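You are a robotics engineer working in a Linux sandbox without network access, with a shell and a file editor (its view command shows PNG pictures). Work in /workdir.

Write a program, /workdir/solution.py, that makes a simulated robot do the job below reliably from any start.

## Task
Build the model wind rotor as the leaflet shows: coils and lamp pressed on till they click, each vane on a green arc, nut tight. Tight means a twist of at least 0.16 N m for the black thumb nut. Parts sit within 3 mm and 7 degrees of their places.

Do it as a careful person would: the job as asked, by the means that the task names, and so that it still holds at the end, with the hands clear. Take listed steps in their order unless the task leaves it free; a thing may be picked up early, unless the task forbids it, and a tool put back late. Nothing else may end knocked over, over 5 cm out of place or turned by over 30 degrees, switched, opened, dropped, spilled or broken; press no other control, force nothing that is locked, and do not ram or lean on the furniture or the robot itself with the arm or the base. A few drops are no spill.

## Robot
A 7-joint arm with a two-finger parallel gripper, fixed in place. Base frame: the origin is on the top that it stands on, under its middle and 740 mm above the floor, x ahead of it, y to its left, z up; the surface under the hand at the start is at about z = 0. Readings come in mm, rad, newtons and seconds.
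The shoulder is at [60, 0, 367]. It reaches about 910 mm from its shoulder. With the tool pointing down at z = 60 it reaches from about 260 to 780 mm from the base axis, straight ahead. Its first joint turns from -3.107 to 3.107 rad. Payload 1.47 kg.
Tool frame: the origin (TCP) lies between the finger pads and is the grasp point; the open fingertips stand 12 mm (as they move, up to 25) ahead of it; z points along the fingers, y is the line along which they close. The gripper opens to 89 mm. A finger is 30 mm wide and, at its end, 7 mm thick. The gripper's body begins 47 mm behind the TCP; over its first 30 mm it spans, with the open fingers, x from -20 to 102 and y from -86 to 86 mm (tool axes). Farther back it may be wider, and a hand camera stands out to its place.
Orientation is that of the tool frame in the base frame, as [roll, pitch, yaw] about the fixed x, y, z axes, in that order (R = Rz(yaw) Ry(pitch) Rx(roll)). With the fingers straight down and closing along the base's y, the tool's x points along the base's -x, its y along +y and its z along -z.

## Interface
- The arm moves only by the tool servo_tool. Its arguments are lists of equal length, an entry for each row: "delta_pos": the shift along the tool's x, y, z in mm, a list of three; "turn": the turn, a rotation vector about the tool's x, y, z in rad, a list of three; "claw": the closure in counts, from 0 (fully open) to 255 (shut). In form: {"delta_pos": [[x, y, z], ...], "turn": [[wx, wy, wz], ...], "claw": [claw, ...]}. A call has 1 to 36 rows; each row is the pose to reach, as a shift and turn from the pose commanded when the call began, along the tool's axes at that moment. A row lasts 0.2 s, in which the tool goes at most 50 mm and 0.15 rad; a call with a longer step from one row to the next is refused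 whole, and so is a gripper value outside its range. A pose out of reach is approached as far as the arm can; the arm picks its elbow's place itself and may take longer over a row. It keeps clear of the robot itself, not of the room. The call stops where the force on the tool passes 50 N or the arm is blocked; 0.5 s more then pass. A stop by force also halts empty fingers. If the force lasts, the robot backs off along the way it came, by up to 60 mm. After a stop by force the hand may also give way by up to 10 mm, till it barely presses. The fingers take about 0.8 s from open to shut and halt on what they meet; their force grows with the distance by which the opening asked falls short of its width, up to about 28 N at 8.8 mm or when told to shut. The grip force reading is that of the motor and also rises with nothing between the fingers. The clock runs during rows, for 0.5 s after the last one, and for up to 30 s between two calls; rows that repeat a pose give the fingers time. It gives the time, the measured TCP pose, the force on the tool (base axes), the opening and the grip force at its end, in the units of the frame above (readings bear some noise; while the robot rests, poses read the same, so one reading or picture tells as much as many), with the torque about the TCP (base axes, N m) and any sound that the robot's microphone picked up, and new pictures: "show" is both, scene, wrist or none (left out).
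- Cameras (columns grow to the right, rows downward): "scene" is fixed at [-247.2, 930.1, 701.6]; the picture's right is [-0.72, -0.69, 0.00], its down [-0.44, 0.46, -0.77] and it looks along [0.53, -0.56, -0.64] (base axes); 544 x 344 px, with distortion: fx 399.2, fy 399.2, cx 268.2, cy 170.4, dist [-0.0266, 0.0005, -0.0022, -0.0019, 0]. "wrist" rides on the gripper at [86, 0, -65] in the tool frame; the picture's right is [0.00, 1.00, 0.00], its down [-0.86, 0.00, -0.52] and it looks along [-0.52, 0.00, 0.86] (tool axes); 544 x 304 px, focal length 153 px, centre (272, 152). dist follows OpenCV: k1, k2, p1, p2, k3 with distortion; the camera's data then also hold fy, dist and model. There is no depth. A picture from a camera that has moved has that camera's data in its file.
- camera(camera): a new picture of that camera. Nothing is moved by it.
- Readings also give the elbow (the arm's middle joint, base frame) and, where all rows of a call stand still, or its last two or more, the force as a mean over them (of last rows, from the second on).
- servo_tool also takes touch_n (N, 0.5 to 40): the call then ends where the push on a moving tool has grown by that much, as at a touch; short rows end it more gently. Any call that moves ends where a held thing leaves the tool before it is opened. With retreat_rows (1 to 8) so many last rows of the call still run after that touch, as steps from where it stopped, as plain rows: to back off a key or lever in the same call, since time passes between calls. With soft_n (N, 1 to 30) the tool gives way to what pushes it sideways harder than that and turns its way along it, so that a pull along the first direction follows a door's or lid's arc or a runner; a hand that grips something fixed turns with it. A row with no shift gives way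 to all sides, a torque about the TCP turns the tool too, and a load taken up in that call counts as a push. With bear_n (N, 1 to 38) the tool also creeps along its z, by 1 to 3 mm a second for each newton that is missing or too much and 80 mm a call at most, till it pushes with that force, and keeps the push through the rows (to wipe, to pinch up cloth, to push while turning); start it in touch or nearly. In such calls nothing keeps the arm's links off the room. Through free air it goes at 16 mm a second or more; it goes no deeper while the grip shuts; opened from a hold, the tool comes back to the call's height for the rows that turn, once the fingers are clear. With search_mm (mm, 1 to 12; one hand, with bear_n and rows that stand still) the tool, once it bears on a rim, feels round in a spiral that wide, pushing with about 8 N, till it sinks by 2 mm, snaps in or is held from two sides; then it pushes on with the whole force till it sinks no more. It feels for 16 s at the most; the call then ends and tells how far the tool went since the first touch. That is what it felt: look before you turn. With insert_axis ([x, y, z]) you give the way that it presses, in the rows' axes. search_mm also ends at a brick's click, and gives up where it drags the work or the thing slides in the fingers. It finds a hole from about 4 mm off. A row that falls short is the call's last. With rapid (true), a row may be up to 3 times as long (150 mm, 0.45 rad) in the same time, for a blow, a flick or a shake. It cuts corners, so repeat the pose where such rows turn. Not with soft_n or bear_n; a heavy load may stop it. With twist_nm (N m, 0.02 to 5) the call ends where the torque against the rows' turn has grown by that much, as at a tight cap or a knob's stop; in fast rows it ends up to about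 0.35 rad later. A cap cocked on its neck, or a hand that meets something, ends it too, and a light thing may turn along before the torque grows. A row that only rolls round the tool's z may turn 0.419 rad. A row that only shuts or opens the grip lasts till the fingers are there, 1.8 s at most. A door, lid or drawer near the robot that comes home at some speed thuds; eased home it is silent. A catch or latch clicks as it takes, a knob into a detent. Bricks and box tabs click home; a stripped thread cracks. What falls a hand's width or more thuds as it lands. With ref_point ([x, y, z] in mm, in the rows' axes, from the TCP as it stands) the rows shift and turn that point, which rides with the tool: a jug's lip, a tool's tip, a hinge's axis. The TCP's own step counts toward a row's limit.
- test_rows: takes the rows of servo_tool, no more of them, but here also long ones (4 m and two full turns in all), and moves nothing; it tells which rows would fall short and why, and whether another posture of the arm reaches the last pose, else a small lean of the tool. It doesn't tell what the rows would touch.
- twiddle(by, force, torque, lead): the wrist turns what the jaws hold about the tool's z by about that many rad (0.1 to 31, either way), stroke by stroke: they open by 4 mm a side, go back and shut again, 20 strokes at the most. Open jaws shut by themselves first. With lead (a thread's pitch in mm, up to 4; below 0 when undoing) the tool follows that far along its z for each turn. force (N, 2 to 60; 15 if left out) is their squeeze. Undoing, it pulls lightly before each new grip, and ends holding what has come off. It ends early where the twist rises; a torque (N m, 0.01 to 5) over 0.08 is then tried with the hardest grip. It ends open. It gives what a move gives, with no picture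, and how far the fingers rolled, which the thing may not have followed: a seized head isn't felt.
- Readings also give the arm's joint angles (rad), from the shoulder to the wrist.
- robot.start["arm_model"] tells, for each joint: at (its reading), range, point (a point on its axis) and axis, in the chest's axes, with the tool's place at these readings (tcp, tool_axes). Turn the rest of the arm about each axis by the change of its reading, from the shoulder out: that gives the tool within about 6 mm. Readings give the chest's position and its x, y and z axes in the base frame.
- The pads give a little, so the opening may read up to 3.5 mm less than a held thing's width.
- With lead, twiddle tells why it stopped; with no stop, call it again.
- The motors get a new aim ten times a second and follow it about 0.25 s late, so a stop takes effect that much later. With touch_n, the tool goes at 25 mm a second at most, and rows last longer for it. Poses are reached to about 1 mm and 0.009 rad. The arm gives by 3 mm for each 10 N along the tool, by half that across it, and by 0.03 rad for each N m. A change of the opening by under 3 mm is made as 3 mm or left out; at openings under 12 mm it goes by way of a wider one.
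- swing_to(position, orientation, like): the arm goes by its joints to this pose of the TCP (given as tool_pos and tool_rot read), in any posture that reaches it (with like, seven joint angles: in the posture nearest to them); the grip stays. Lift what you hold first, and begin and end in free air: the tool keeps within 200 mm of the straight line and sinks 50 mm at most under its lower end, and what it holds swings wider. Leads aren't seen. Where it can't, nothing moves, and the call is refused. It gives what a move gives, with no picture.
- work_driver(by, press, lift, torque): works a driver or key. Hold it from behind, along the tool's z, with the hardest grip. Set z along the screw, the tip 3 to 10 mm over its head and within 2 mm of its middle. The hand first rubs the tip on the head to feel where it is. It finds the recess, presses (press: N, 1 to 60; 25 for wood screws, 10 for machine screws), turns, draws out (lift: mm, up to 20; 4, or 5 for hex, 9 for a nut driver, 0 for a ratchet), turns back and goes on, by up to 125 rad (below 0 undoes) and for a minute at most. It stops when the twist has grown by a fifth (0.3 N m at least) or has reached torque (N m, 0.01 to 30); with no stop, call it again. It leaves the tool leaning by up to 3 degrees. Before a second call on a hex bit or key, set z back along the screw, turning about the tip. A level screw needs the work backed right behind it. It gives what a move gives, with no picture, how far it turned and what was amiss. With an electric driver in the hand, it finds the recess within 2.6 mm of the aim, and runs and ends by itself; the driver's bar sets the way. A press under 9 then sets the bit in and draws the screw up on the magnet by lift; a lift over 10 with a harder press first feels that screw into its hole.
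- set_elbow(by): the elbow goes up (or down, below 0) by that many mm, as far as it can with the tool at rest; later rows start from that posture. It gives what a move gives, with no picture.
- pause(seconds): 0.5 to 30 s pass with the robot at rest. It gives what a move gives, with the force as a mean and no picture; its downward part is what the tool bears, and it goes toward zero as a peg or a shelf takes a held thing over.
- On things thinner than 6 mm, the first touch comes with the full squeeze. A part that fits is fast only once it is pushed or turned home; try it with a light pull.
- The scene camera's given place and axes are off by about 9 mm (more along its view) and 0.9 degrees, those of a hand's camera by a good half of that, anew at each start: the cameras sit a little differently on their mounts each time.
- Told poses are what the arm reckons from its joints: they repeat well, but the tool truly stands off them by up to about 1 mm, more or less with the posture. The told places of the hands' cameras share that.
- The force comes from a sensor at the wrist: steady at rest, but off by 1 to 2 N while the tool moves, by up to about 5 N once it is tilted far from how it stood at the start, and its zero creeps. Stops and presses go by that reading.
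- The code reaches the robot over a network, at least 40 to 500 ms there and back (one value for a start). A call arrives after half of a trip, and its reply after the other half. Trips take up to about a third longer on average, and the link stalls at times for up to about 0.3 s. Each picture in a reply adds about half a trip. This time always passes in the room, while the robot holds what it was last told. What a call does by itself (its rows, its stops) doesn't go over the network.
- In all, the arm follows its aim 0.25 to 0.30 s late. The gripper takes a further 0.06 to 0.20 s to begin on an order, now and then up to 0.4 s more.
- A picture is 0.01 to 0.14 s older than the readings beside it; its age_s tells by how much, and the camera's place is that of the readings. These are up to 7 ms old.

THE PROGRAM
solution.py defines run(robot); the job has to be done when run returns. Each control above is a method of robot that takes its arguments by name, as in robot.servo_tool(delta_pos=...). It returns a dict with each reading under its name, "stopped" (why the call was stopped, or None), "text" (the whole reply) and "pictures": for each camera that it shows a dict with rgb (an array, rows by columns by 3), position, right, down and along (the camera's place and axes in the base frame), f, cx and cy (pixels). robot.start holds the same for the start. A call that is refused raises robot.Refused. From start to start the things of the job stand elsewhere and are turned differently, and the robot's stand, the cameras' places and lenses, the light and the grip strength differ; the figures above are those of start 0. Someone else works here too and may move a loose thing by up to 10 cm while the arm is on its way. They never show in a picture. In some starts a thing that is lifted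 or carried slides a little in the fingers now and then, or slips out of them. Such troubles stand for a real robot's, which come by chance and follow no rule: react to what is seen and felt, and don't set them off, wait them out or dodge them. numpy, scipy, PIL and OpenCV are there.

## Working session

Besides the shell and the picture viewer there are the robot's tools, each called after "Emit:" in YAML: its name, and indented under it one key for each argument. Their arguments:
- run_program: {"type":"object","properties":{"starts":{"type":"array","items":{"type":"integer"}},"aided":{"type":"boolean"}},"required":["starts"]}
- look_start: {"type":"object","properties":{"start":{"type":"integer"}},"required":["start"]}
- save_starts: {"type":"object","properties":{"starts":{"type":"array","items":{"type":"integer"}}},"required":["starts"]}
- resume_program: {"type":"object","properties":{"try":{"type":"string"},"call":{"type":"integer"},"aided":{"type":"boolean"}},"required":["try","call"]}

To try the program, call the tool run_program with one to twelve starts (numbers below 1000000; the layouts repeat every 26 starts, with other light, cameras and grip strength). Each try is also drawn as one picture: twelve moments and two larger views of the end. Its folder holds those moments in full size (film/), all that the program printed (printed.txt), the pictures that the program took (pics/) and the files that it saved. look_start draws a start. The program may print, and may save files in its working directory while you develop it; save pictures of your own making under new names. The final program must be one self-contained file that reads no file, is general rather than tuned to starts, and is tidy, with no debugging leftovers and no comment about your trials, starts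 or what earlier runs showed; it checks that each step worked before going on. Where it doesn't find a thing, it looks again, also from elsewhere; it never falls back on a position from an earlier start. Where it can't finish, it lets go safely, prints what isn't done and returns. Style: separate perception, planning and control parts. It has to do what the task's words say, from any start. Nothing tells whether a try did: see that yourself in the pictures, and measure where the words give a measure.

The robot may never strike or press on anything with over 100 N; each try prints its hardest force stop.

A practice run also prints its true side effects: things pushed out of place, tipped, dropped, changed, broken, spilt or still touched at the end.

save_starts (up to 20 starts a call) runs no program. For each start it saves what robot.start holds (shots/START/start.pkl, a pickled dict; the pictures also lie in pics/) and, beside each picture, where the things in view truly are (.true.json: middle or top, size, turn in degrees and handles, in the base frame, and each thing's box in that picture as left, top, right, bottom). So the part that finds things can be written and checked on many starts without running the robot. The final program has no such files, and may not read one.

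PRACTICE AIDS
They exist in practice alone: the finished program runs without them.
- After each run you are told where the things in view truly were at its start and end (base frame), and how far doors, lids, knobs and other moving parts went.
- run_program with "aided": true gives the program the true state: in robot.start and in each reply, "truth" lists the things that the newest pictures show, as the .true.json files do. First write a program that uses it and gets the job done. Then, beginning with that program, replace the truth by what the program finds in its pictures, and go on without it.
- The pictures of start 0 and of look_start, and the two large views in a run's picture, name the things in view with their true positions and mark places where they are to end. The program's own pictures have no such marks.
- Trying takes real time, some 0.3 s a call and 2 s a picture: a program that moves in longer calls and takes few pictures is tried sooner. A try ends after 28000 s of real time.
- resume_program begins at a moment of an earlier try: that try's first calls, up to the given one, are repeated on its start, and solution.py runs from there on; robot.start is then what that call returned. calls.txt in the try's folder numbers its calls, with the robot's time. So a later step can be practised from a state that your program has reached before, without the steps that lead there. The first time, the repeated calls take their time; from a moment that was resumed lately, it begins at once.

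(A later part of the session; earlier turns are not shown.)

```bash
cd /workdir && cat src/e_worker.py
```

```text
MOST_MOVE, MOST_DRAG = 110, 60  # how far someone else may move a thing, and the hand a board
LOOKALIKES = {COIL: NUT, NUT: COIL, LAMP: BEARING, BEARING: LAMP}
VANE_PROBES = [flat_pose((x, y, 0), twist * DEG) for x, y, twist in sorted(
    itertools.product((0, 1.5, -1.5), (0, 1.5, -1.5, 3, -3), (0, 4, -4, 8, -8)), key=lambda off: norm(np.divide(off, (0.6, 1.1, 3.3))))[:17]]
PLATE_PROBES = [spin(EZ * twist * DEG) for twist in (0, 1.2, -1.2, 2.4, -2.4, 3.6, -3.6)]


class Load(Thing):
    """A part in the hand, posed in the tool's frame, with its grip and the goal it was taken for."""

    def __init__(self, shape, pose, grip, goal):
        super().__init__(shape, pose)
        self.as_taken, self.grip, self.goal = pose, grip, goal


class Worker:
    """The skills that the job is made of: going, looking, taking and putting."""

    def __init__(self, robot):
        self.arm, self.scene = Arm(robot), Scene()
        self.load, self.last_seen = None, {}
        self.camera = Camera(robot.start["pictures"]["wrist"], self.arm.pose) if not DBG.resume else None

    # ---- going

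    def glide(self, goal):
        """Goes straight to the pose, feeling its way where the room is tight."""
        arm = self.arm
        way = steps(arm.aim, goal, 15, 0.1) if max(np.divide(difference(arm.aim, goal), (1, 0.01))) > 1 else []
        speed = 40 if goal[2, 3] < arm.aim[2, 3] - 10 else 120
        for roomy, poses in itertools.groupby(way, lambda pose: self.scene.is_free([pose], arm.opening, self.load, 14)):
            *_, last = poses
            if not (arm.follow([last], speed) if roomy else arm.feel(last, 7)):
                DBG.say('STOPPED', roomy, place_of(arm.pose), arm.pose[:3, 0], arm.pose[:3, 2], place_of(goal), arm.force, DBG.nearest(self.scene, arm.pose, arm.opening, self.load))  #DBG
                raise Setback("the arm was stopped on its way")

    def go(self, goal):
        """Goes to the pose, and tells whether there was a way."""
        arm = self.arm
        shift, turn = difference(arm.aim, goal)
        way = steps(arm.aim, goal, 15, 0.1)
        if shift < 100 and turn < 0.7 and self.scene.is_free(way, arm.opening, self.load, 6) and arm.reaches(way):
            self.glide(goal)
            return True
        route = self.scene.route(arm.aim, goal, arm.opening, self.load)
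        if route is None:
            DBG.say('no route', place_of(goal), DBG.why(self.scene, arm.aim, goal, arm.opening, self.load))  #DBG
            return False
        way_out, legs, (corner, _) = route
        for pose in way_out:
            self.glide(pose)
        if not all(arm.cross(leg) for leg in legs) or not arm.reaches([corner, goal]):
            return False
        self.glide(corner)
        self.glide(goal)
        return True

    def back_off(self):
        """Goes back the way the tool came, till it has some room."""
        arm = self.arm
        for pose in [shifted(arm.pose, EZ * 12)] + arm.trail[::-1] + [make_pose(at_height(place_of(arm.trail[0]), CEILING), arm.trail[0])]:
            if pose[2, 3] > arm.pose[2, 3] - 1:
                arm.feel(pose, 12)
                if self.scene.is_free([arm.pose], arm.opening, self.load, 6):
                    return

    # ---- looking

    def view(self):
        return View(self.camera, self.arm.picture(), self.arm.opening)

    def held_in(self, views):
        return [Thing(self.load.shape, view.tool @ self.load.pose) for view in views if self.load]

    def look(self, point, height, count, offset=45):
        """Views of the point from different sides."""
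        views = []
        for least in [80 * DEG] * count + [25 * DEG] * count:
            for pose in viewpoints(point, height, offset, self.arm.joints) if len(views) < count else ():
                if (all(difference(pose, view.tool)[1] > least for view in views)
                        and self.scene.is_free([pose], self.arm.opening, self.load, ROUTE_MARGIN + 2) and self.go(pose)):
                    views.append(self.view())
                    break
        if not views and point[2] + height < 270:
            return self.look(point, height + 50, count, offset)
        if not views:
            raise Setback("there is no place to look from")
        return views

    def sweep(self):
        """Views of the whole table from high up."""
        arm, views = self.arm, []
        side, here = math.copysign(math.pi / 2, -arm.joints[6]), azimuth(place_of(arm.pose) - SHOULDER)

        def post(angle):
            return tool_down(at_height(SHOULDER + heading(angle) * (420 if angle > 1.4 else 380), 290), angle + side)

        if arm.pose[2, 3] > 250 and not self.scene.all(BASE):
            arm.cross([post(here)])
        for angle in np.arange(100, -126, -25)[::1 if here > -0.2 else -1] * DEG:
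            if self.go(post(angle)):
                views.append(self.view())
        return views

    def forget(self, thing):
        self.scene.things.remove(thing)
        self.last_seen[thing.shape] = thing.middle

    def inspect(self, thing):
        """Looks closely at a loose thing, corrects what is known of it, and tells whether it is what it seemed."""
        scene, supposed = self.scene, thing.shape
        DBG.tag = 'inspect'  #DBG
        views, others = self.look(thing.top - EZ * 6, 60, 2), scene.screens(thing)
        for board in scene.all(VANE_BOARD, DISC_BOARD):
            if thing.gap(board, 30) < 30:
                self.refit(board, board, views)
        standing = thing.pose if thing.upright else make_pose(at_height(thing.middle, scene.floor(thing.middle)))
        guesses = [thing, Thing(LOOKALIKES[supposed], standing)] if supposed in LOOKALIKES else [thing]
        score, seen = max((close_fit(guess, views, others) for guess in guesses), key=lambda found: found[0])
        DBG.say('inspect', thing.shape.name, '->', seen.shape.name, score, seen.middle, seen.middle - thing.middle, 'level' if seen.level else '', DBG.error(seen))  #DBG
        DBG.note(thing=seen.pose, shape=seen.shape.name)  #DBG
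        if score < 0.33 or norm(seen.middle - thing.middle) > 40:
            self.forget(thing)
            return False
        thing.shape, thing.pose, thing.views, thing.credit = seen.shape, seen.pose, views, score
        if seen.shape is not supposed and len(scene.all(seen.shape)) > KIT.count(seen.shape):
            surplus = min(scene.loose(seen.shape), key=lambda other: (other.credit, apart(other.middle, thing.middle)))
            surplus.shape, surplus.views, surplus.credit = supposed, [], 0.0
            if surplus is thing:
                scene.things.remove(thing)
                return False
        scene.rest(thing)
        self.check_round(thing.middle, 90, views, thing)
        return seen.shape is supposed

    def check_round(self, point, radius, views, spared=None):
        """Corrects the poses of the loose parts and the vanes round a point, and finds vanes that have moved."""
        scene = self.scene
        for thing in scene.loose(*GRIPS) + scene.built(VANE):
            others = scene.screens(thing)
            clear = [view for view in views if view.shows(thing.points, others).mean() > 0.6]
            if clear and thing is not spared and apart(thing.middle, point) < radius:
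                score, seen = settle(thing.shape, [thing.pose], clear, FLAT if thing.level else FREE, others)
                if score < .5 or norm(seen.middle - thing.middle) > 3: DBG.say('round', thing.shape.name, len(clear), score, seen.middle - thing.middle, DBG.error(seen))  #DBG
                thing.views = []
                if score < 0.25 or thing.shape is VANE and not thing.upright and (score < 0.4 or norm(seen.middle - thing.middle) > 7):
                    self.forget(thing)
                elif len(clear) > 1 and score > 0.45 and not thing.carrier:
                    thing.pose = seen.pose
                    scene.rest(thing)
        take_stock(views, scene, 4 * [VANE])

    def refit(self, thing, mark, views):
        """Follows a thing that may have been nudged, by the edges of a mark on it; tells whether the mark is seen."""
        others = self.scene.screens(thing) + self.held_in(views)
        seen = Thing(mark.shape, mark.pose)
        fit([seen], views, FLAT * [0.2, 0.2, 1, 1, 1, 0.02 if mark.shape is VANE_HOLES else 0.2], (6, 4, 3, 2, 1.5), others)
        score = credit(seen, views, others)
        DBG.say('refit', mark.shape.name, credit(mark, views, others), score, seen.middle - mark.middle, wrap(yaw_of(seen.pose) - yaw_of(mark.pose)) / DEG, DBG.error(seen))  #DBG
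        if score > max(0.45, credit(mark, views, others) + 0.04 * min(3, norm(seen.middle - mark.middle))):
            self.scene.shift(thing, seen.pose @ inverse(mark.pose))
        return score > 0.33

    def follow(self, thing, views):
        """Follows the base or a board that may have been slid; tells whether it is seen."""
        riders = self.scene.built(*KIT) if thing.shape is BASE else []
        motion = track([thing] + riders, views, MOST_MOVE if thing.shape is BASE else MOST_DRAG)
        if motion is not None:
            self.scene.drag(thing, motion)
        return self.refit(thing, thing, views)

    def check_base(self):
        """Looks where the base is now, and returns the views."""
        base = self.scene.all(BASE)[0]
        DBG.tag = 'review'  #DBG
        for height, count in (140, 2), (210, 3):
            views = self.look(at_height(base.middle, 80), height, count)
            if self.follow(base, views):
                return views
        raise Setback("the base isn't where it was")

    # ---- taking and putting

    def take(self, grasp, goal):
        """Takes a thing up, and tells whether the arm could get there."""
        arm, thing, grip, others = self.arm, grasp.thing, grasp.grip, self.scene.screens(grasp.thing)
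        arm.open_to(grasp.opening)
        if not self.go(grasp.above(45)) or not arm.reaches([grasp.pose]):
            return False
        DBG.tag = 'pre'  #DBG
        view = self.view()
        fit([thing], thing.views + [view], FLAT if thing.level else FREE, (3, 2, 1.5), others)
        DBG.say('pre', agreement(thing, view, others), DBG.error(thing), arm.joints, 'cost', grasp.cost, grip.cost)  #DBG
        DBG.note(thing=thing.pose, shape=thing.shape.name)  #DBG
        if agreement(thing, view, others) < 0.2 and view.shows(thing.points, others).mean() > 0.5:
            thing.views = []
            raise Surprise(f"the {thing.shape.name} is no longer where it was")
        pose = grasp.pose
        arm.trim(grasp.above(40))
        if not (arm.feel(grasp.above(4), 3) and arm.feel(grasp.above(0 if thing.upright else -2), 3, 8)):
            DBG.say('touched', place_of(arm.pose) - place_of(pose), arm.force)  #DBG
            if arm.pose[2, 3] - pose[2, 3] > 3.5:
                raise Setback(f"the fingers met something on their way to the {thing.shape.name}")
            arm.move(shifted(arm.pose, EZ * 0.7))
        off = inverse(arm.pose) @ pose
        arm.open_to(0)
        DBG.say('gripped', arm.opening, place_of(off), arm.force)  #DBG
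        if not grip.width - 4.5 < arm.opening < grasp.opening - PLAY + 2.5:
            arm.open_to(max(grasp.opening, arm.opening + PLAY))
            raise Setback(f"the fingers missed the {thing.shape.name}")
        self.scene.things.remove(thing)
        for neighbour in others:
            neighbour.views = []
        held = make_pose(place_of(off) * [1, 0, 1], rotation(rotvec(off) * EY)) @ inverse(grip.pose)
        self.load, arm.holds = Load(thing.shape, held, grip, goal), grip.width
        self.lift()
        return True

    def lift(self):
        """Raises the load till it is clear of what it lay on or sat round."""
        arm = self.arm
        ends = column(arm.aim, range(25, 200, 10))
        end = next((pose for pose in ends if self.scene.room(Thing(self.load.shape, pose @ self.load.pose), 4) >= 4), ends[0])
        if not arm.feel(end, 15):
            raise Setback(f"the {self.load.shape.name} didn't come up")

    def check_load(self, views, may_tip):
        """Corrects the load's pose if the views show that it has slid in the fingers."""
        others = self.scene.screens(self.held_in(views)[0])
        self.load.pose = held_pose(self.load, views, others, may_tip and self.load.shape.size > 30)

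    def bring(self, goal):
        """Carries the load to just above where it meets the goal, and returns the pose at which it is to end."""
        arm, anchor = self.arm, goal.anchor
        for _, seat in itertools.islice(goal.ranked(self.scene, self.load, arm.holds + PLAY), 6):
            end = anchor.pose @ seat @ inverse(self.load.pose)
            if self.go(shifted(end, EZ * (goal.rise + 10))):
                DBG.tag = 'over'  #DBG
                view = self.view()
                self.check_load([view], self.load.grip not in TOP_GRIPS)  # a vane that hangs straight down doesn't tip
                if anchor.shape is VANE_BOARD:
                    self.refit(anchor, Thing(VANE_HOLES, anchor.pose @ seat), [view])
                elif anchor.shape is not TABLE and not self.refit(anchor, anchor, [view]) and len(self.scene.mishaps) < 2:
                    raise Setback(f"the {anchor.shape.name} isn't where it was")
                descent = column(anchor.pose @ seat @ inverse(self.load.pose), np.linspace(goal.rise, goal.drop, 6))
                if self.scene.is_free(descent, arm.opening, None, 0.1) and arm.reaches(descent):
                    self.hover(anchor.pose @ seat, goal.rise + 4)
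                    return anchor.pose @ seat
                DBG.say('descent not free', [DBG.nearest(self.scene, p, arm.opening) for p in descent])  #DBG
        raise Setback(f"there is no way to the {self.load.shape.name}'s place")

    def hover(self, target, height):
        self.arm.trim(shifted(target, EZ * height) @ inverse(self.load.pose))

    def height_over(self, target):
        return (self.arm.pose @ self.load.pose)[2, 3] - target[2, 3]

    def sink(self, target, height, force):
        """Lowers the load to that high above the target, and tells whether it got there untouched."""
        arm = self.arm
        free = arm.feel(shifted(arm.aim, EZ * (height - self.height_over(target))), force)
        DBG.say('sink', height, free, place_of(arm.pose @ self.load.pose) - place_of(target), arm.force)  #DBG
        return free

    def enter(self, target, height, leeway, twists=(0, 0)):
        """Lowers the load to that height, give or take the leeway; where it is held up, feels for the way."""
        for twist in twists:
            if twist:
                self.hover(target @ spin(EZ * twist * DEG), self.height_over(target) + 3)
            before = math.inf
            while self.height_over(target) < before - 6:
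                before = self.height_over(target)
                self.sink(target, height - 1.5, 3)
                if self.height_over(target) > height + leeway:
                    self.arm.search(6, 4)
                    DBG.say('search', place_of(self.arm.pose @ self.load.pose) - place_of(target), self.arm.force)  #DBG
                if self.height_over(target) <= height + leeway:
                    return
        raise Setback(f"the {self.load.shape.name} didn't go on")

    def plug(self, target, offsets):
        """Sets the load down at one offset from the target after another, and tells whether the pins went home."""
        def probe(offset):
            if heights:
                self.arm.feel(shifted(self.arm.aim, EZ * (PIN_LENGTH + 2)), 8)
                self.hover(target @ offset, self.height_over(target))
            for force in 3, 7:
                if self.height_over(target) > 1.2:
                    self.sink(target, -2, force)
            return self.height_over(target)

        heights = []
        for offset in offsets:
            heights.append(probe(offset))
            home = max(2.4, np.median(heights) - 3.8 if len(heights) > 2 else 0)
            if heights[-1] < home or min(heights) < home and probe(offsets[np.argmin(heights)]) < home:
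                return True
        return False

    def release(self, pose, ease=0.8):
        """Lets go of the load, which is to come to rest at this pose, and rises clear of it."""
        arm, thing = self.arm, Thing(self.load.shape, pose)
        arm.send([shifted(arm.pose, EZ * ease)])
        opening, arm.holds, self.load = arm.holds + PLAY, 0, None
        self.scene.things.append(thing)
        arm.open_to(opening)
        self.rise_from(thing)
        return thing

    def rise_from(self, thing):
        arm = self.arm
        tips = carry(arm.pose, [(x, 0, finger_tip(arm.opening)) for x in (15, -15)])[:, 2].min()
        if not arm.feel(shifted(arm.aim, EZ * max(10, thing.top[2] - tips + 10)), 7):
            raise Setback("the fingers caught on something")

    def put(self, goal):
        """Puts the load on one of the goal's seats, and returns it as a thing of the scene."""
        def astray():
            return at_height(place_of(self.arm.pose @ self.load.pose) - place_of(target), 0)

        target, shape = self.bring(goal), self.load.shape
        if goal.anchor is self.scene.table:
            self.sink(target, -8, 3)
        elif shape is WHITE_PLATE:
            self.enter(target, 25, 8)
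            self.hover(target, self.height_over(target))
            self.enter(target, 0, 6, (0, 1.5, -1.5, 3, -3))
        elif shape is GREEN_PLATE:
            self.enter(target, PIN_LENGTH + 6, 4)
            if not self.plug(shifted(target, astray()), PLATE_PROBES):
                raise Setback("the green plate didn't go on the vanes' pins")
        elif shape is not VANE:
            self.enter(target, goal.drop, 2.7 if goal.rise < 20 else 7)
        elif not self.plug(target, VANE_PROBES):
            if goal.anchor.shape is not VANE_BOARD:
                raise Setback("the vane didn't go into the plate")
            self.hover(target, PIN_LENGTH + 3)
            self.enter(target, 0, 2.7, [0])
            self.scene.drag(goal.anchor, make_pose(astray()))
            target = shifted(target, astray())
        return self.release(target)

    def pull(self, thing):
        """Slides a thing to a handier place under the shut fingers, and tells whether there was a way to."""
        arm = self.arm
        for pose, shift in pulls(self.scene, thing):
            arm.open_to(0)
            if self.go(shifted(pose, EZ * 15)) and arm.reaches([pose, shifted(pose, shift)]):
                DBG.say('pull', place_of(pose), pose[:3, 2], shift)  #DBG
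                arm.feel(shifted(pose, -EZ * 22), 3)
                start = shifted(arm.pose, -EZ * 2)
                arm.send([start])
                DBG.say('pressing', place_of(arm.pose) - place_of(pose), arm.force)  #DBG
                arm.feel(shifted(start, shift), 15)
                DBG.say('pulled', place_of(arm.pose) - place_of(pose), arm.force)  #DBG
                thing.pose, thing.views = shifted(thing.pose, at_height(place_of(arm.pose) - place_of(start), 0)), []
                self.rise_from(thing)
                return True
        return False

    def press(self, thing):
        """Presses the thing down with shut fingers till it clicks."""
        arm, top = self.arm, shifted(thing.pose, EZ * (thing.shape.height + 2))
        poses = [(finger.cost, top @ turn @ finger.pose) for finger in PRESSING for turn in turns(24)]
        options = best_first(poses, lambda pose: 0.3 * difference(arm.pose, pose)[1] + effort(self.scene, column(pose, (-3, 15)), 0, [thing]))
        arm.open_to(0)
        for pose in itertools.islice(options, 6):
            if self.go(shifted(pose, EZ * 8)) and arm.reaches([shifted(pose, -EZ * 15)]):
                break
        else:
            raise Setback(f"there is no way to press the {thing.shape.name}")
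        arm.trim(shifted(pose, EZ * 4))
        rest = arm.force
        arm.feel(shifted(pose, -EZ * 5), 3)
        while not arm.clicks and arm.force[2] - rest[2] < 42 and arm.pose[2, 3] > pose[2, 3] - 6:
            sideways = 0.7 * (place_of(pose) - place_of(arm.pose)) + 0.1 * (arm.force - rest)
            if not arm.send([shifted(arm.aim, at_height(sideways, -1.5))]):
                break
        DBG.say('press', place_of(arm.pose) - place_of(pose), arm.force - rest, pose[2, 2])  #DBG
        arm.move(shifted(pose, EZ * 15), 50)
        if not arm.clicks:
            raise Setback(f"the {thing.shape.name} didn't click")
```

```bash
cd /workdir && cat src/d_qgrips.py src/e_control.py
```

```text
# ======================================================================================
# Planning: grips, places and viewpoints
# ======================================================================================

PLAY = 10  # how much wider than a part the fingers open


class Grip:
    """The tool's pose in an upright part's frame, given by how far out and up a corner of the fingertips lies."""

    def __init__(self, width, lean, out, up, corner=15, side=0, cost=0.0, roll=0, aside=0):
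        axes = tool_down((0, 0, 0), side * DEG, lean * DEG)
        self.pose = shifted(axes, heading(side * DEG) * out + EY * aside + EZ * up - carry(axes, (corner, 0, finger_tip(width))))
        self.pose, self.width, self.cost = self.pose @ spin(EZ * roll * DEG), width, cost


class Grasp:
    """A way to take a thing: a grip, from which the tool may be skewed as far as the shutting fingers put right."""

    def __init__(self, thing, grip, pose, skew):
        self.thing, self.grip, self.cost = thing, grip, grip.cost + 4 * abs(skew) + abs((pose @ grip.pose)[2, 1])
        self.opening = grip.width / math.cos(skew) + 30 * abs(math.tan(skew)) + PLAY
        self.hold = inverse(thing.pose) @ turned(pose @ grip.pose, EZ * skew, carry(pose @ grip.pose, EZ * 20))

    @property
    def pose(self):
        return self.thing.pose @ self.hold

    def above(self, distance):
        """The pose from which the open fingers come down on both sides of the thing."""
        return shifted(self.pose, unit(EZ - self.pose[:3, 1] * self.pose[2, 1]) * distance)


def chord_grips(leans, ups, rolls=(0, 12, -12, 25, -25)):
    """Grips on a vane's two posts, also with the pads turned about its length."""
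    return [Grip(2 * (POST * math.cos(turn * DEG) + POST_RADIUS), lean, -depth - POST * abs(math.sin(turn * DEG)), up, -15, side + turn,
                 abs(lean - leans[0][0]) / 40 + 1.5 / depth + abs(up - ups[0]) / 60 + (turn / 20) ** 2, roll)
            for lean, roll in leans for depth in (8, 3, 1.3) for up in ups for side in (90, -90) for turn in rolls]


CHORD_GRIPS = chord_grips([(45, 0), (32, 0), (56, 0), (54, 180)], (22, 33, 10))
TOP_GRIPS = [Grip(20, lean, -9 * math.tan(lean * DEG), VANE_END - 18, 0, side, abs(abs(lean) - 12) / 60,
                  aside=(VANE_APEX - POST_RADIUS) / 2) for lean in (12, -12, 0, 20, -20) for side in (0, 180)]
GRIPS = {LAMP: [Grip(21, 0, 15, 4), Grip(21, 18, 15, 1, cost=0.1)]
         + [Grip(21, lean, out + less, -3, cost=abs(lean - 35) / 60 + less / 6 + 0.2, roll=roll)
            for lean, out, roll in ((35, 16, 0), (45, 13, 0), (55, 9, 0), (54, 9, 180)) for less in (0, 2, 4)],
         COIL: [Grip(26, 20, 12, 2), Grip(26, 33, 14, 2, cost=0.2)],
         BEARING: [Grip(22, 33, 14, 5)], DISC: [Grip(22, 33, 15, 10.5)], WHITE_PLATE: [Grip(32, 33, 15, 7.5)],
         TUBE: [Grip(18, 33, 16, 40), Grip(18, 45, 14, 40, cost=0.4)], VANE: TOP_GRIPS,
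         GREEN_PLATE: [Grip(28, lean, 15, 8, side=side, cost=lean / 30) for lean in (0, 10) for side in range(0, 90, 15)],
         COLLAR: [Grip(22, 0, 15, 2), Grip(22, 10, 13, 1.5, cost=0.3)], NUT: [Grip(30, 0, 15, 3)]}
PRESSING = [Grip(0, 0, 15, 0), Grip(0, 20, 0, 0, cost=0.2), Grip(0, 33, 0, 0, cost=0.5)]
LEANS = list(itertools.product((0, 20, 35, 50), (0, 180)))
PULLING = [Grip(0, lean, 0, 0, cost=abs(lean - 20) / 60, roll=roll) for lean, roll in LEANS]


@functools.lru_cache(maxsize=None)
def standing_grips(shape):
    """Grips with which a part can be stood on a free place, however it stands or lies now."""
    if shape is VANE:
        return CHORD_GRIPS
    usual = GRIPS[shape][0]
    up = carry(usual.pose, (15, 0, finger_tip(usual.width)))[2]
    grips = [Grip(usual.width, lean, min(15, 0.5 * (shape.height - up) / math.tan(lean * DEG + 0.01)), up, cost=lean / 60, roll=roll)
             for lean, roll in LEANS]
    for lean, roll in itertools.product((35, 45, 55), (0, 180)) if shape.radius < 16 else ():
        out = 30 * math.cos(lean * DEG) + 1.5 - shape.radius
        up = min(8, shape.height / 2 - 1) - out * math.tan(lean * DEG)
        grips.append(Grip(usual.width, lean, out, up, cost=1 + abs(lean - 45) / 40, roll=roll))
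    return grips


@functools.lru_cache(maxsize=None)
def laying_grips(shape):
    """Grips with which a part that lies can be laid on a free place."""
    if shape is VANE:
        leans = [(90, 0), (90, 180), (72, 0), (72, 180), (40, 180)]
        return CHORD_GRIPS + chord_grips(leans, (15, 40, 60), (0, 12, -12, 25, -25, 38, -38))
    across = [Grip(GRIPS[shape][0].width, 90 - lean, -depth, shape.height / 2 + up - lean / 5, -15, 0, lean / 60 + 2 / depth, roll)
              for lean, roll in LEANS for depth in (shape.radius - 2.5, 3) for up in (15, 6)]
    lengthwise = [Grip(shape.height, 90, -depth, shape.height / 2, 0, 0, 0.3 + abs(aside) / 20 + 0.5 / depth, roll, aside)
                  for roll in (90, -90) for aside in (0, 6, -6, 10, -10) for depth in (shape.radius - 3, 0.5)]
    return across + lengthwise


def alike(thing):
    """The poses at which a thing looks and fits as it does at its own."""
    if thing.shape is VANE:
        return [thing.pose, thing.pose @ spin(EY * math.pi)]
    if thing.shape in SLABS:
        return [thing.pose @ turn for turn in turns(4)]
    poses = [thing.pose]
    if thing.shape is not LAMP:
        poses.append(thing.pose @ make_pose(EZ * thing.shape.height, rotation(EX * math.pi)))
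    if thing.upright:
        return [pose @ turn for pose in poses for turn in turns(24) if pose[2, 2] > 0]
    return [make_pose(place_of(pose), axes_from(pose[:3, 2], EZ)) @ spin(EZ * roll * DEG)
            for pose in poses for roll in (0, 14, -14, 28, -28)]


def effort(scene, poses, opening, ignore=()):
    """How tight and awkward these poses are for the hand and the arm; infinite where they won't do."""
    total = 0.0
    for pose in poses:
        room = scene.clearance(pose, opening, None, 20, ignore)
        if room < 0.3:
            return math.inf
        total += 3 / (room + 1) - 3 / 21 + strain(posture(pose))
    return total / len(poses) + sum(max(np.divide(difference(poses[0], mishap), (170, 0.45))) < 1 for mishap in scene.mishaps)


def best_first(options, effort_of):
    """Yields the items of (cost, item) pairs by cost plus effort, and works an effort out only when it matters."""
    heap = sorted((cost, k, False, item) for k, (cost, item) in enumerate(options))
    while heap and heap[0][0] < math.inf:
        cost, k, whole, item = heapq.heappop(heap)
        if whole:
            yield item
        else:
            heapq.heappush(heap, (cost + effort_of(item), k, True, item))


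class Goal:
    """Seats on an anchor, how high above them a part first meets a pin or a hole, and how high it is let go."""

    def __init__(self, anchor, seats, rise, drop=0.0):
        self.anchor, self.seats, self.rise, self.drop = anchor, seats, rise, drop

    def seat_of(self, thing):
        """The pose of the seat on which the thing has come down, if any."""
        for pose in (self.anchor.pose @ seat for seat in self.seats):
            off = thing.middle - carry(pose, thing.shape.middle)
            if thing.upright and norm(off[:2]) < 3.5 and -6 < off[2] < 3 + self.drop / 3:
                return pose
        return None

    def ranked(self, scene, load, opening):
        """Yields (effort, seat) for the seats that the load can be brought to, the best first."""
        def total(k):
            efforts[k] = effort(scene, column(ends[k], heights), opening)
            return efforts[k]

        heights, efforts = np.linspace(self.drop, self.rise + 10, 3 + int(self.rise / 30)), {}
        ends = [self.anchor.pose @ seat @ inverse(load.pose) for seat in self.seats]
        postures = [posture(shifted(end, EZ * self.drop)) for end in ends]
        for k in best_first([(strain(joints), k) for k, joints in enumerate(postures) if joints is not None], total):
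            if scene.is_open(shifted(ends[k], EZ * heights[-1]), opening, load):
                yield efforts[k], self.seats[k]


def all_grasps(thing, grips, most_skew):
    return [Grasp(thing, grip, pose, skew * DEG) for pose in alike(thing) for grip in grips
            if (pose @ grip.pose)[2, 2] < -0.3 for skew in ([0] if thing.upright else range(-most_skew, most_skew + 1, 13))]


def taking_effort(scene, grasp):
    taking = effort(scene, [grasp.above(distance) for distance in (0.7, 8, 25, 50)], grasp.opening, [grasp.thing])
    shutting = np.arange(grasp.grip.width, grasp.opening - 3, 12) if taking < math.inf else ()
    return taking if all(scene.is_free([grasp.above(0.7)], opening, None, 0.3, [grasp.thing]) for opening in shutting) else math.inf


def grasps(scene, things, grips, goal, most_skew, most_cost=math.inf):
    """Yields the grasps with which one of the things can be brought to the goal, the best first."""
    @functools.lru_cache(maxsize=None)
    def placing(grip):
        load = Thing(things[0].shape, inverse(grip.pose))
        return next(goal.ranked(scene, load, grip.width + PLAY), [math.inf])[0]

    def total(grasp):
        taking = taking_effort(scene, grasp)
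        return taking + placing(grasp.grip) if taking < math.inf else taking

    options = [(grasp.cost, grasp) for thing in things if not scene.covers(thing)
               for grasp in all_grasps(thing, grips, most_skew) if grasp.cost < most_cost]
    return (grasp for grasp in itertools.islice(best_first(options, total), 30) if scene.is_open(grasp.above(45), grasp.opening))


def stopover(scene, shape, anchor, seats, grips, rise, drop):
    """A goal made of those seats that are free and from which one of the grips takes the part again."""
    def serves(thing):
        return (scene.room(thing, 5, scene.all(TABLE, VANE_BOARD, DISC_BOARD)) >= 5
                and any(taking_effort(scene, grasp) < 2.5 + len(scene.mishaps) for grasp in all_grasps(thing, grips, 0)))

    return Goal(anchor, [seat for seat in seats if serves(Thing(shape, anchor.pose @ seat))], rise, drop)


def crowding(scene, points, spared=None):
    """How hemmed in these places are: about 1 where the hand just has room."""
    total = 0
    for thing in scene.things[1:]:
        is_board = thing.shape in (VANE_BOARD, DISC_BOARD)
        room = np.min([solid.distance(carry(inverse(thing.pose), points)) for solid in thing.shape.solids[is_board:]], 0)
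        total += (min(130, 45 + thing.top[2] * (not is_board)) / room.clip(1)) ** 4 * (thing is not spared)
    return total


def remoteness(points):
    return abs(apart(points, SHOULDER) - 430) / 120


def free_spots(scene, near):
    """The three handiest flat places with room round them, among the things on the table."""
    grid = np.array([(x, y, 0.0) for x, y in itertools.product(*(range(low, high, 15) for low, high in zip(*WORKSPACE)))])
    known = Delaunay(np.concatenate([thing.points[:, :2] for thing in scene.all(STAND, VANE_BOARD, DISC_BOARD)]))
    grid = grid[known.find_simplex(grid[:, :2]) >= 0]
    grid[:, 2] = scene.floor(grid)
    bother = apart(grid, near) / 400 + remoteness(grid) ** 2 + crowding(scene, grid) + 100 * (grid[:, 2] > BOARD_TOP + 1)
    spots = []
    for _ in range(3):
        spots.append(make_pose(grid[bother.argmin()]))
        bother[apart(grid, place_of(spots[-1])) < 60] = math.inf
    return spots


def pulls(scene, thing):
    """Yields (pose of the shut fingers on the thing, shift) for sliding it to a handier place, the best first."""
    def bother(shift):
        return remoteness(thing.middle + shift) ** 3 + crowding(scene, thing.middle + shift, thing) ** 0.5

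    def slides(shift):
        way = steps(thing.pose, shifted(thing.pose, shift), 3, 1)
        return all(Thing(thing.shape, shifted(pose, EZ)).gap(other, 0.1) > least for other, least in gaps.items() for pose in way)

    gaps = {other: thing.gap(other, 0.1) - 0.7 for other in scene.things[1:] if other is not thing and other.shape is not BACKDROP}
    shifts = [heading(azimuth(thing.pose[:3, 2]) + angle) * length for angle in np.arange(0, 360, 10) * DEG for length in (25, 50, 100)]
    crests = [thing.top + thing.pose[:3, 2] * along for along in ((0, 28, -28) if thing.shape is VANE else [0])]
    touches = [(finger.cost, make_pose(crest) @ turn @ finger.pose) for finger in PULLING for turn in turns(24) for crest in crests]
    better = [shift for shift in sorted(shifts, key=bother) if bother(shift) < bother(0)]
    for shift in itertools.islice(filter(slides, better), 8):
        def trouble(pose):
            return effort(scene, column(pose, (0, -4, 30)) + [shifted(pose, shift * share) for share in (0.3, 0.6, 1)], 0, [thing])

        ahead = [(cost - carry(pose, EZ * finger_tip(0)) @ unit(shift) / 60, pose) for cost, pose in touches]
        yield from ((pose, shift) for pose in itertools.islice(best_first(ahead, trouble), 2))


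def detours(scene, things):
    """Yields (things, grips, goal, most skew) for bringing one of the things to where it stands, or lies, better."""
    shape, spots = things[0].shape, free_spots(scene, things[0].middle)
    if shape is VANE:
        stand = stopover(scene, shape, scene.all(VANE_BOARD)[0], HOLDER_SEATS, TOP_GRIPS, PIN_LENGTH, 0)
    else:
        stand = stopover(scene, shape, scene.table, [spot @ turn for spot in spots for turn in turns(12)], GRIPS[shape], 9, 9)
    yield things, standing_grips(shape), stand, 0 if shape is VANE else 13
    lying = [thing for thing in things if not thing.upright]
    if lying:
        as_now = shifted(lying[0].pose, -at_height(lying[0].middle, lying[0].points[:, 2].min()))
        seats = [spot @ turn @ pose for spot in spots for turn in turns(8) for pose in lying_poses(shape) + alike(Thing(shape, as_now))[:2]]
        handy = sorted(standing_grips(shape), key=lambda grip: grip.cost)[:20]
        yield lying, laying_grips(shape), stopover(scene, shape, scene.table, seats, handy, 6, 6), 26


def viewpoints(point, height, offset, joints):
    """Yields tool poses that high above the point and that far beside it, the handiest first."""
    def bother(pose):
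        angles = posture(pose)
        return math.inf if angles is None else strain(angles) + 0.3 * abs(angles[6] - joints[6])

    outward, options = azimuth(point - SHOULDER), []
    for side, lean in itertools.product(outward + np.arange(-150, 151, 30) * DEG, np.array([0, 15, 30, 45, -20, -35]) * DEG):
        pose = tool_down(point + EZ * height - heading(side) * offset, side)
        options.append((3 * abs(lean), turned(pose, heading(outward - math.pi / 2) * lean, point)))
    return best_first(options, bother)


# ======================================================================================
# Control
# ======================================================================================

class Setback(Exception):
    """A step did not work as planned."""


class Surprise(Setback):
    """A thing has slipped or moved, through no fault of the plan."""


class Arm:
    """Turns poses in the base frame into the robot's rows, and keeps its latest readings."""

    def __init__(self, robot):
        self.robot, self.claw, self.clicks, self.holds, self.trail = robot, 0, 0, 0, []
        self.read(robot.start)

    def read(self, reply):
        self.aim = self.pose = make_pose(reply["tool_pos"], Rotation.from_euler("xyz", reply["tool_rot"]).as_matrix())
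        self.force, self.torque = np.array(reply["ft_force"], float), np.array(reply["torque"], float)
        self.opening, self.joints, self.reply = reply["opening"], np.array(reply["joint angles"]), reply
        self.trail.append(self.pose)
        self.listen(reply)
        DBG.reply(reply)  #DBG
        if self.holds and (self.opening < self.holds / 2 or "left the tool" in reply["text"]):
            self.holds = 0
            raise Surprise("a part slipped out of the fingers")

    def listen(self, reply):
        self.clicks += sum(row.count("snap") for row in reply.get("text", "").splitlines() if row.startswith("heard"))

    def act(self, control, **arguments):
        self.read(getattr(self.robot, control)(**arguments))

    def rows(self, poses):
        local = [inverse(self.aim) @ pose for pose in poses]
        return dict(delta_pos=[place_of(pose).tolist() for pose in local], turn=[rotvec(pose).tolist() for pose in local],
                    claw=[self.claw] * len(poses))

    def reaches(self, poses):
        reply = self.robot.test_rows(**self.rows(poses[::-1][::1 + len(poses) // 36][::-1]))
        if "would fall short" in reply: DBG.say(reply["would fall short"][:200], posture(poses[-1]))  #DBG
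        return "would fall short" not in reply

    def send(self, poses, **options):
        """Makes one call and tells whether its rows ran to their end."""
        self.act("servo_tool", **self.rows(poses), **options)
        done = not self.reply["stopped"] and "out of reach" not in self.reply["text"]
        if done and "bear_n" not in options:
            self.aim = blend(poses[-1], self.pose, 0.2 if norm(self.force) < 4 else 0)
        return done

    def follow(self, poses, speed=200.0, **options):
        """Goes through the poses and tells whether the tool got to the last."""
        rows = []
        for pose in poses:
            last = rows[-1] if rows else self.aim
            if pose is poses[-1] or max(np.divide(difference(last, pose), (1.5, 0.01))) > 1:
                rows += steps(last, pose, speed * 0.2, 0.12)
        while rows:
            count = len(list(itertools.takewhile(lambda row: difference(self.aim, row)[1] < 2.2, rows[:36])))
            if not self.send(rows[:count], **options):
                return False
            rows = rows[count:]
        return True

    def move(self, pose, speed=100.0):
        if not self.follow([pose], speed):
            raise Setback("the arm was stopped on its way")

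    def feel(self, pose, force=4.0, speed=25.0, **options):
        """Moves slowly, ending at a touch; tells whether the tool got there untouched."""
        return self.follow([pose], speed, touch_n=force, **options)

    def search(self, force, radius):
        """Bears down and feels round for a hole."""
        self.send([self.aim] * 2, bear_n=force, search_mm=radius, insert_axis=(-self.aim[2, :3]).tolist())

    def roll(self, angle, **options):
        """Turns the tool about its own axis."""
        self.send([self.aim @ spin(EZ * part) for part in np.linspace(0, angle, 2 + int(abs(angle) / 0.2))[1:]], **options)

    def trim(self, pose):
        """Takes out what the tool stands off the pose, in free air."""
        for _ in range(3):
            if max(np.divide(difference(self.pose, pose), (0.55, 0.006))) > 1:
                self.aim = blend(self.aim, self.pose, 0.7)
                self.feel(pose, 6)

    def open_to(self, opening):
        claw = int(np.clip(round(255 * (1 - opening / 90)), 0, 255))
        if claw != self.claw:
            self.claw = claw
            self.send([self.aim])

    def swing(self, pose):
        angles = Rotation.from_matrix(pose[:3, :3]).as_euler("xyz")
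        self.act("swing_to", position=place_of(pose).tolist(), orientation=angles.tolist(), like=posture(pose).tolist())
        if self.reply["stopped"]:
            raise Setback("the arm was stopped on its way")
        if abs(self.joints - posture(pose)).max() > .5: DBG.say('POSTURE', self.joints, posture(pose), place_of(pose))  #DBG
        self.aim, self.trail = pose, [pose]

    def cross(self, poses):
        """Goes along the poses by the joints, which keeps the elbow up; tells whether the arm could."""
        for piece in np.array_split(poses, 1 + len(poses) // 14):
            try:
                self.swing(piece[-1])
            except self.robot.Refused as why:
                DBG.say('swing refused', why, self.joints, posture(piece[-1]))  #DBG
                if not self.reaches(list(piece)):
                    return False
                if not self.follow(list(piece)):
                    raise Setback("the arm was stopped on its way")
        return True

    def picture(self):
        reply = self.robot.camera(camera="wrist")
        self.listen(reply)
        DBG.picture(self, reply)  #DBG
        return reply["pictures"]["wrist"]
```

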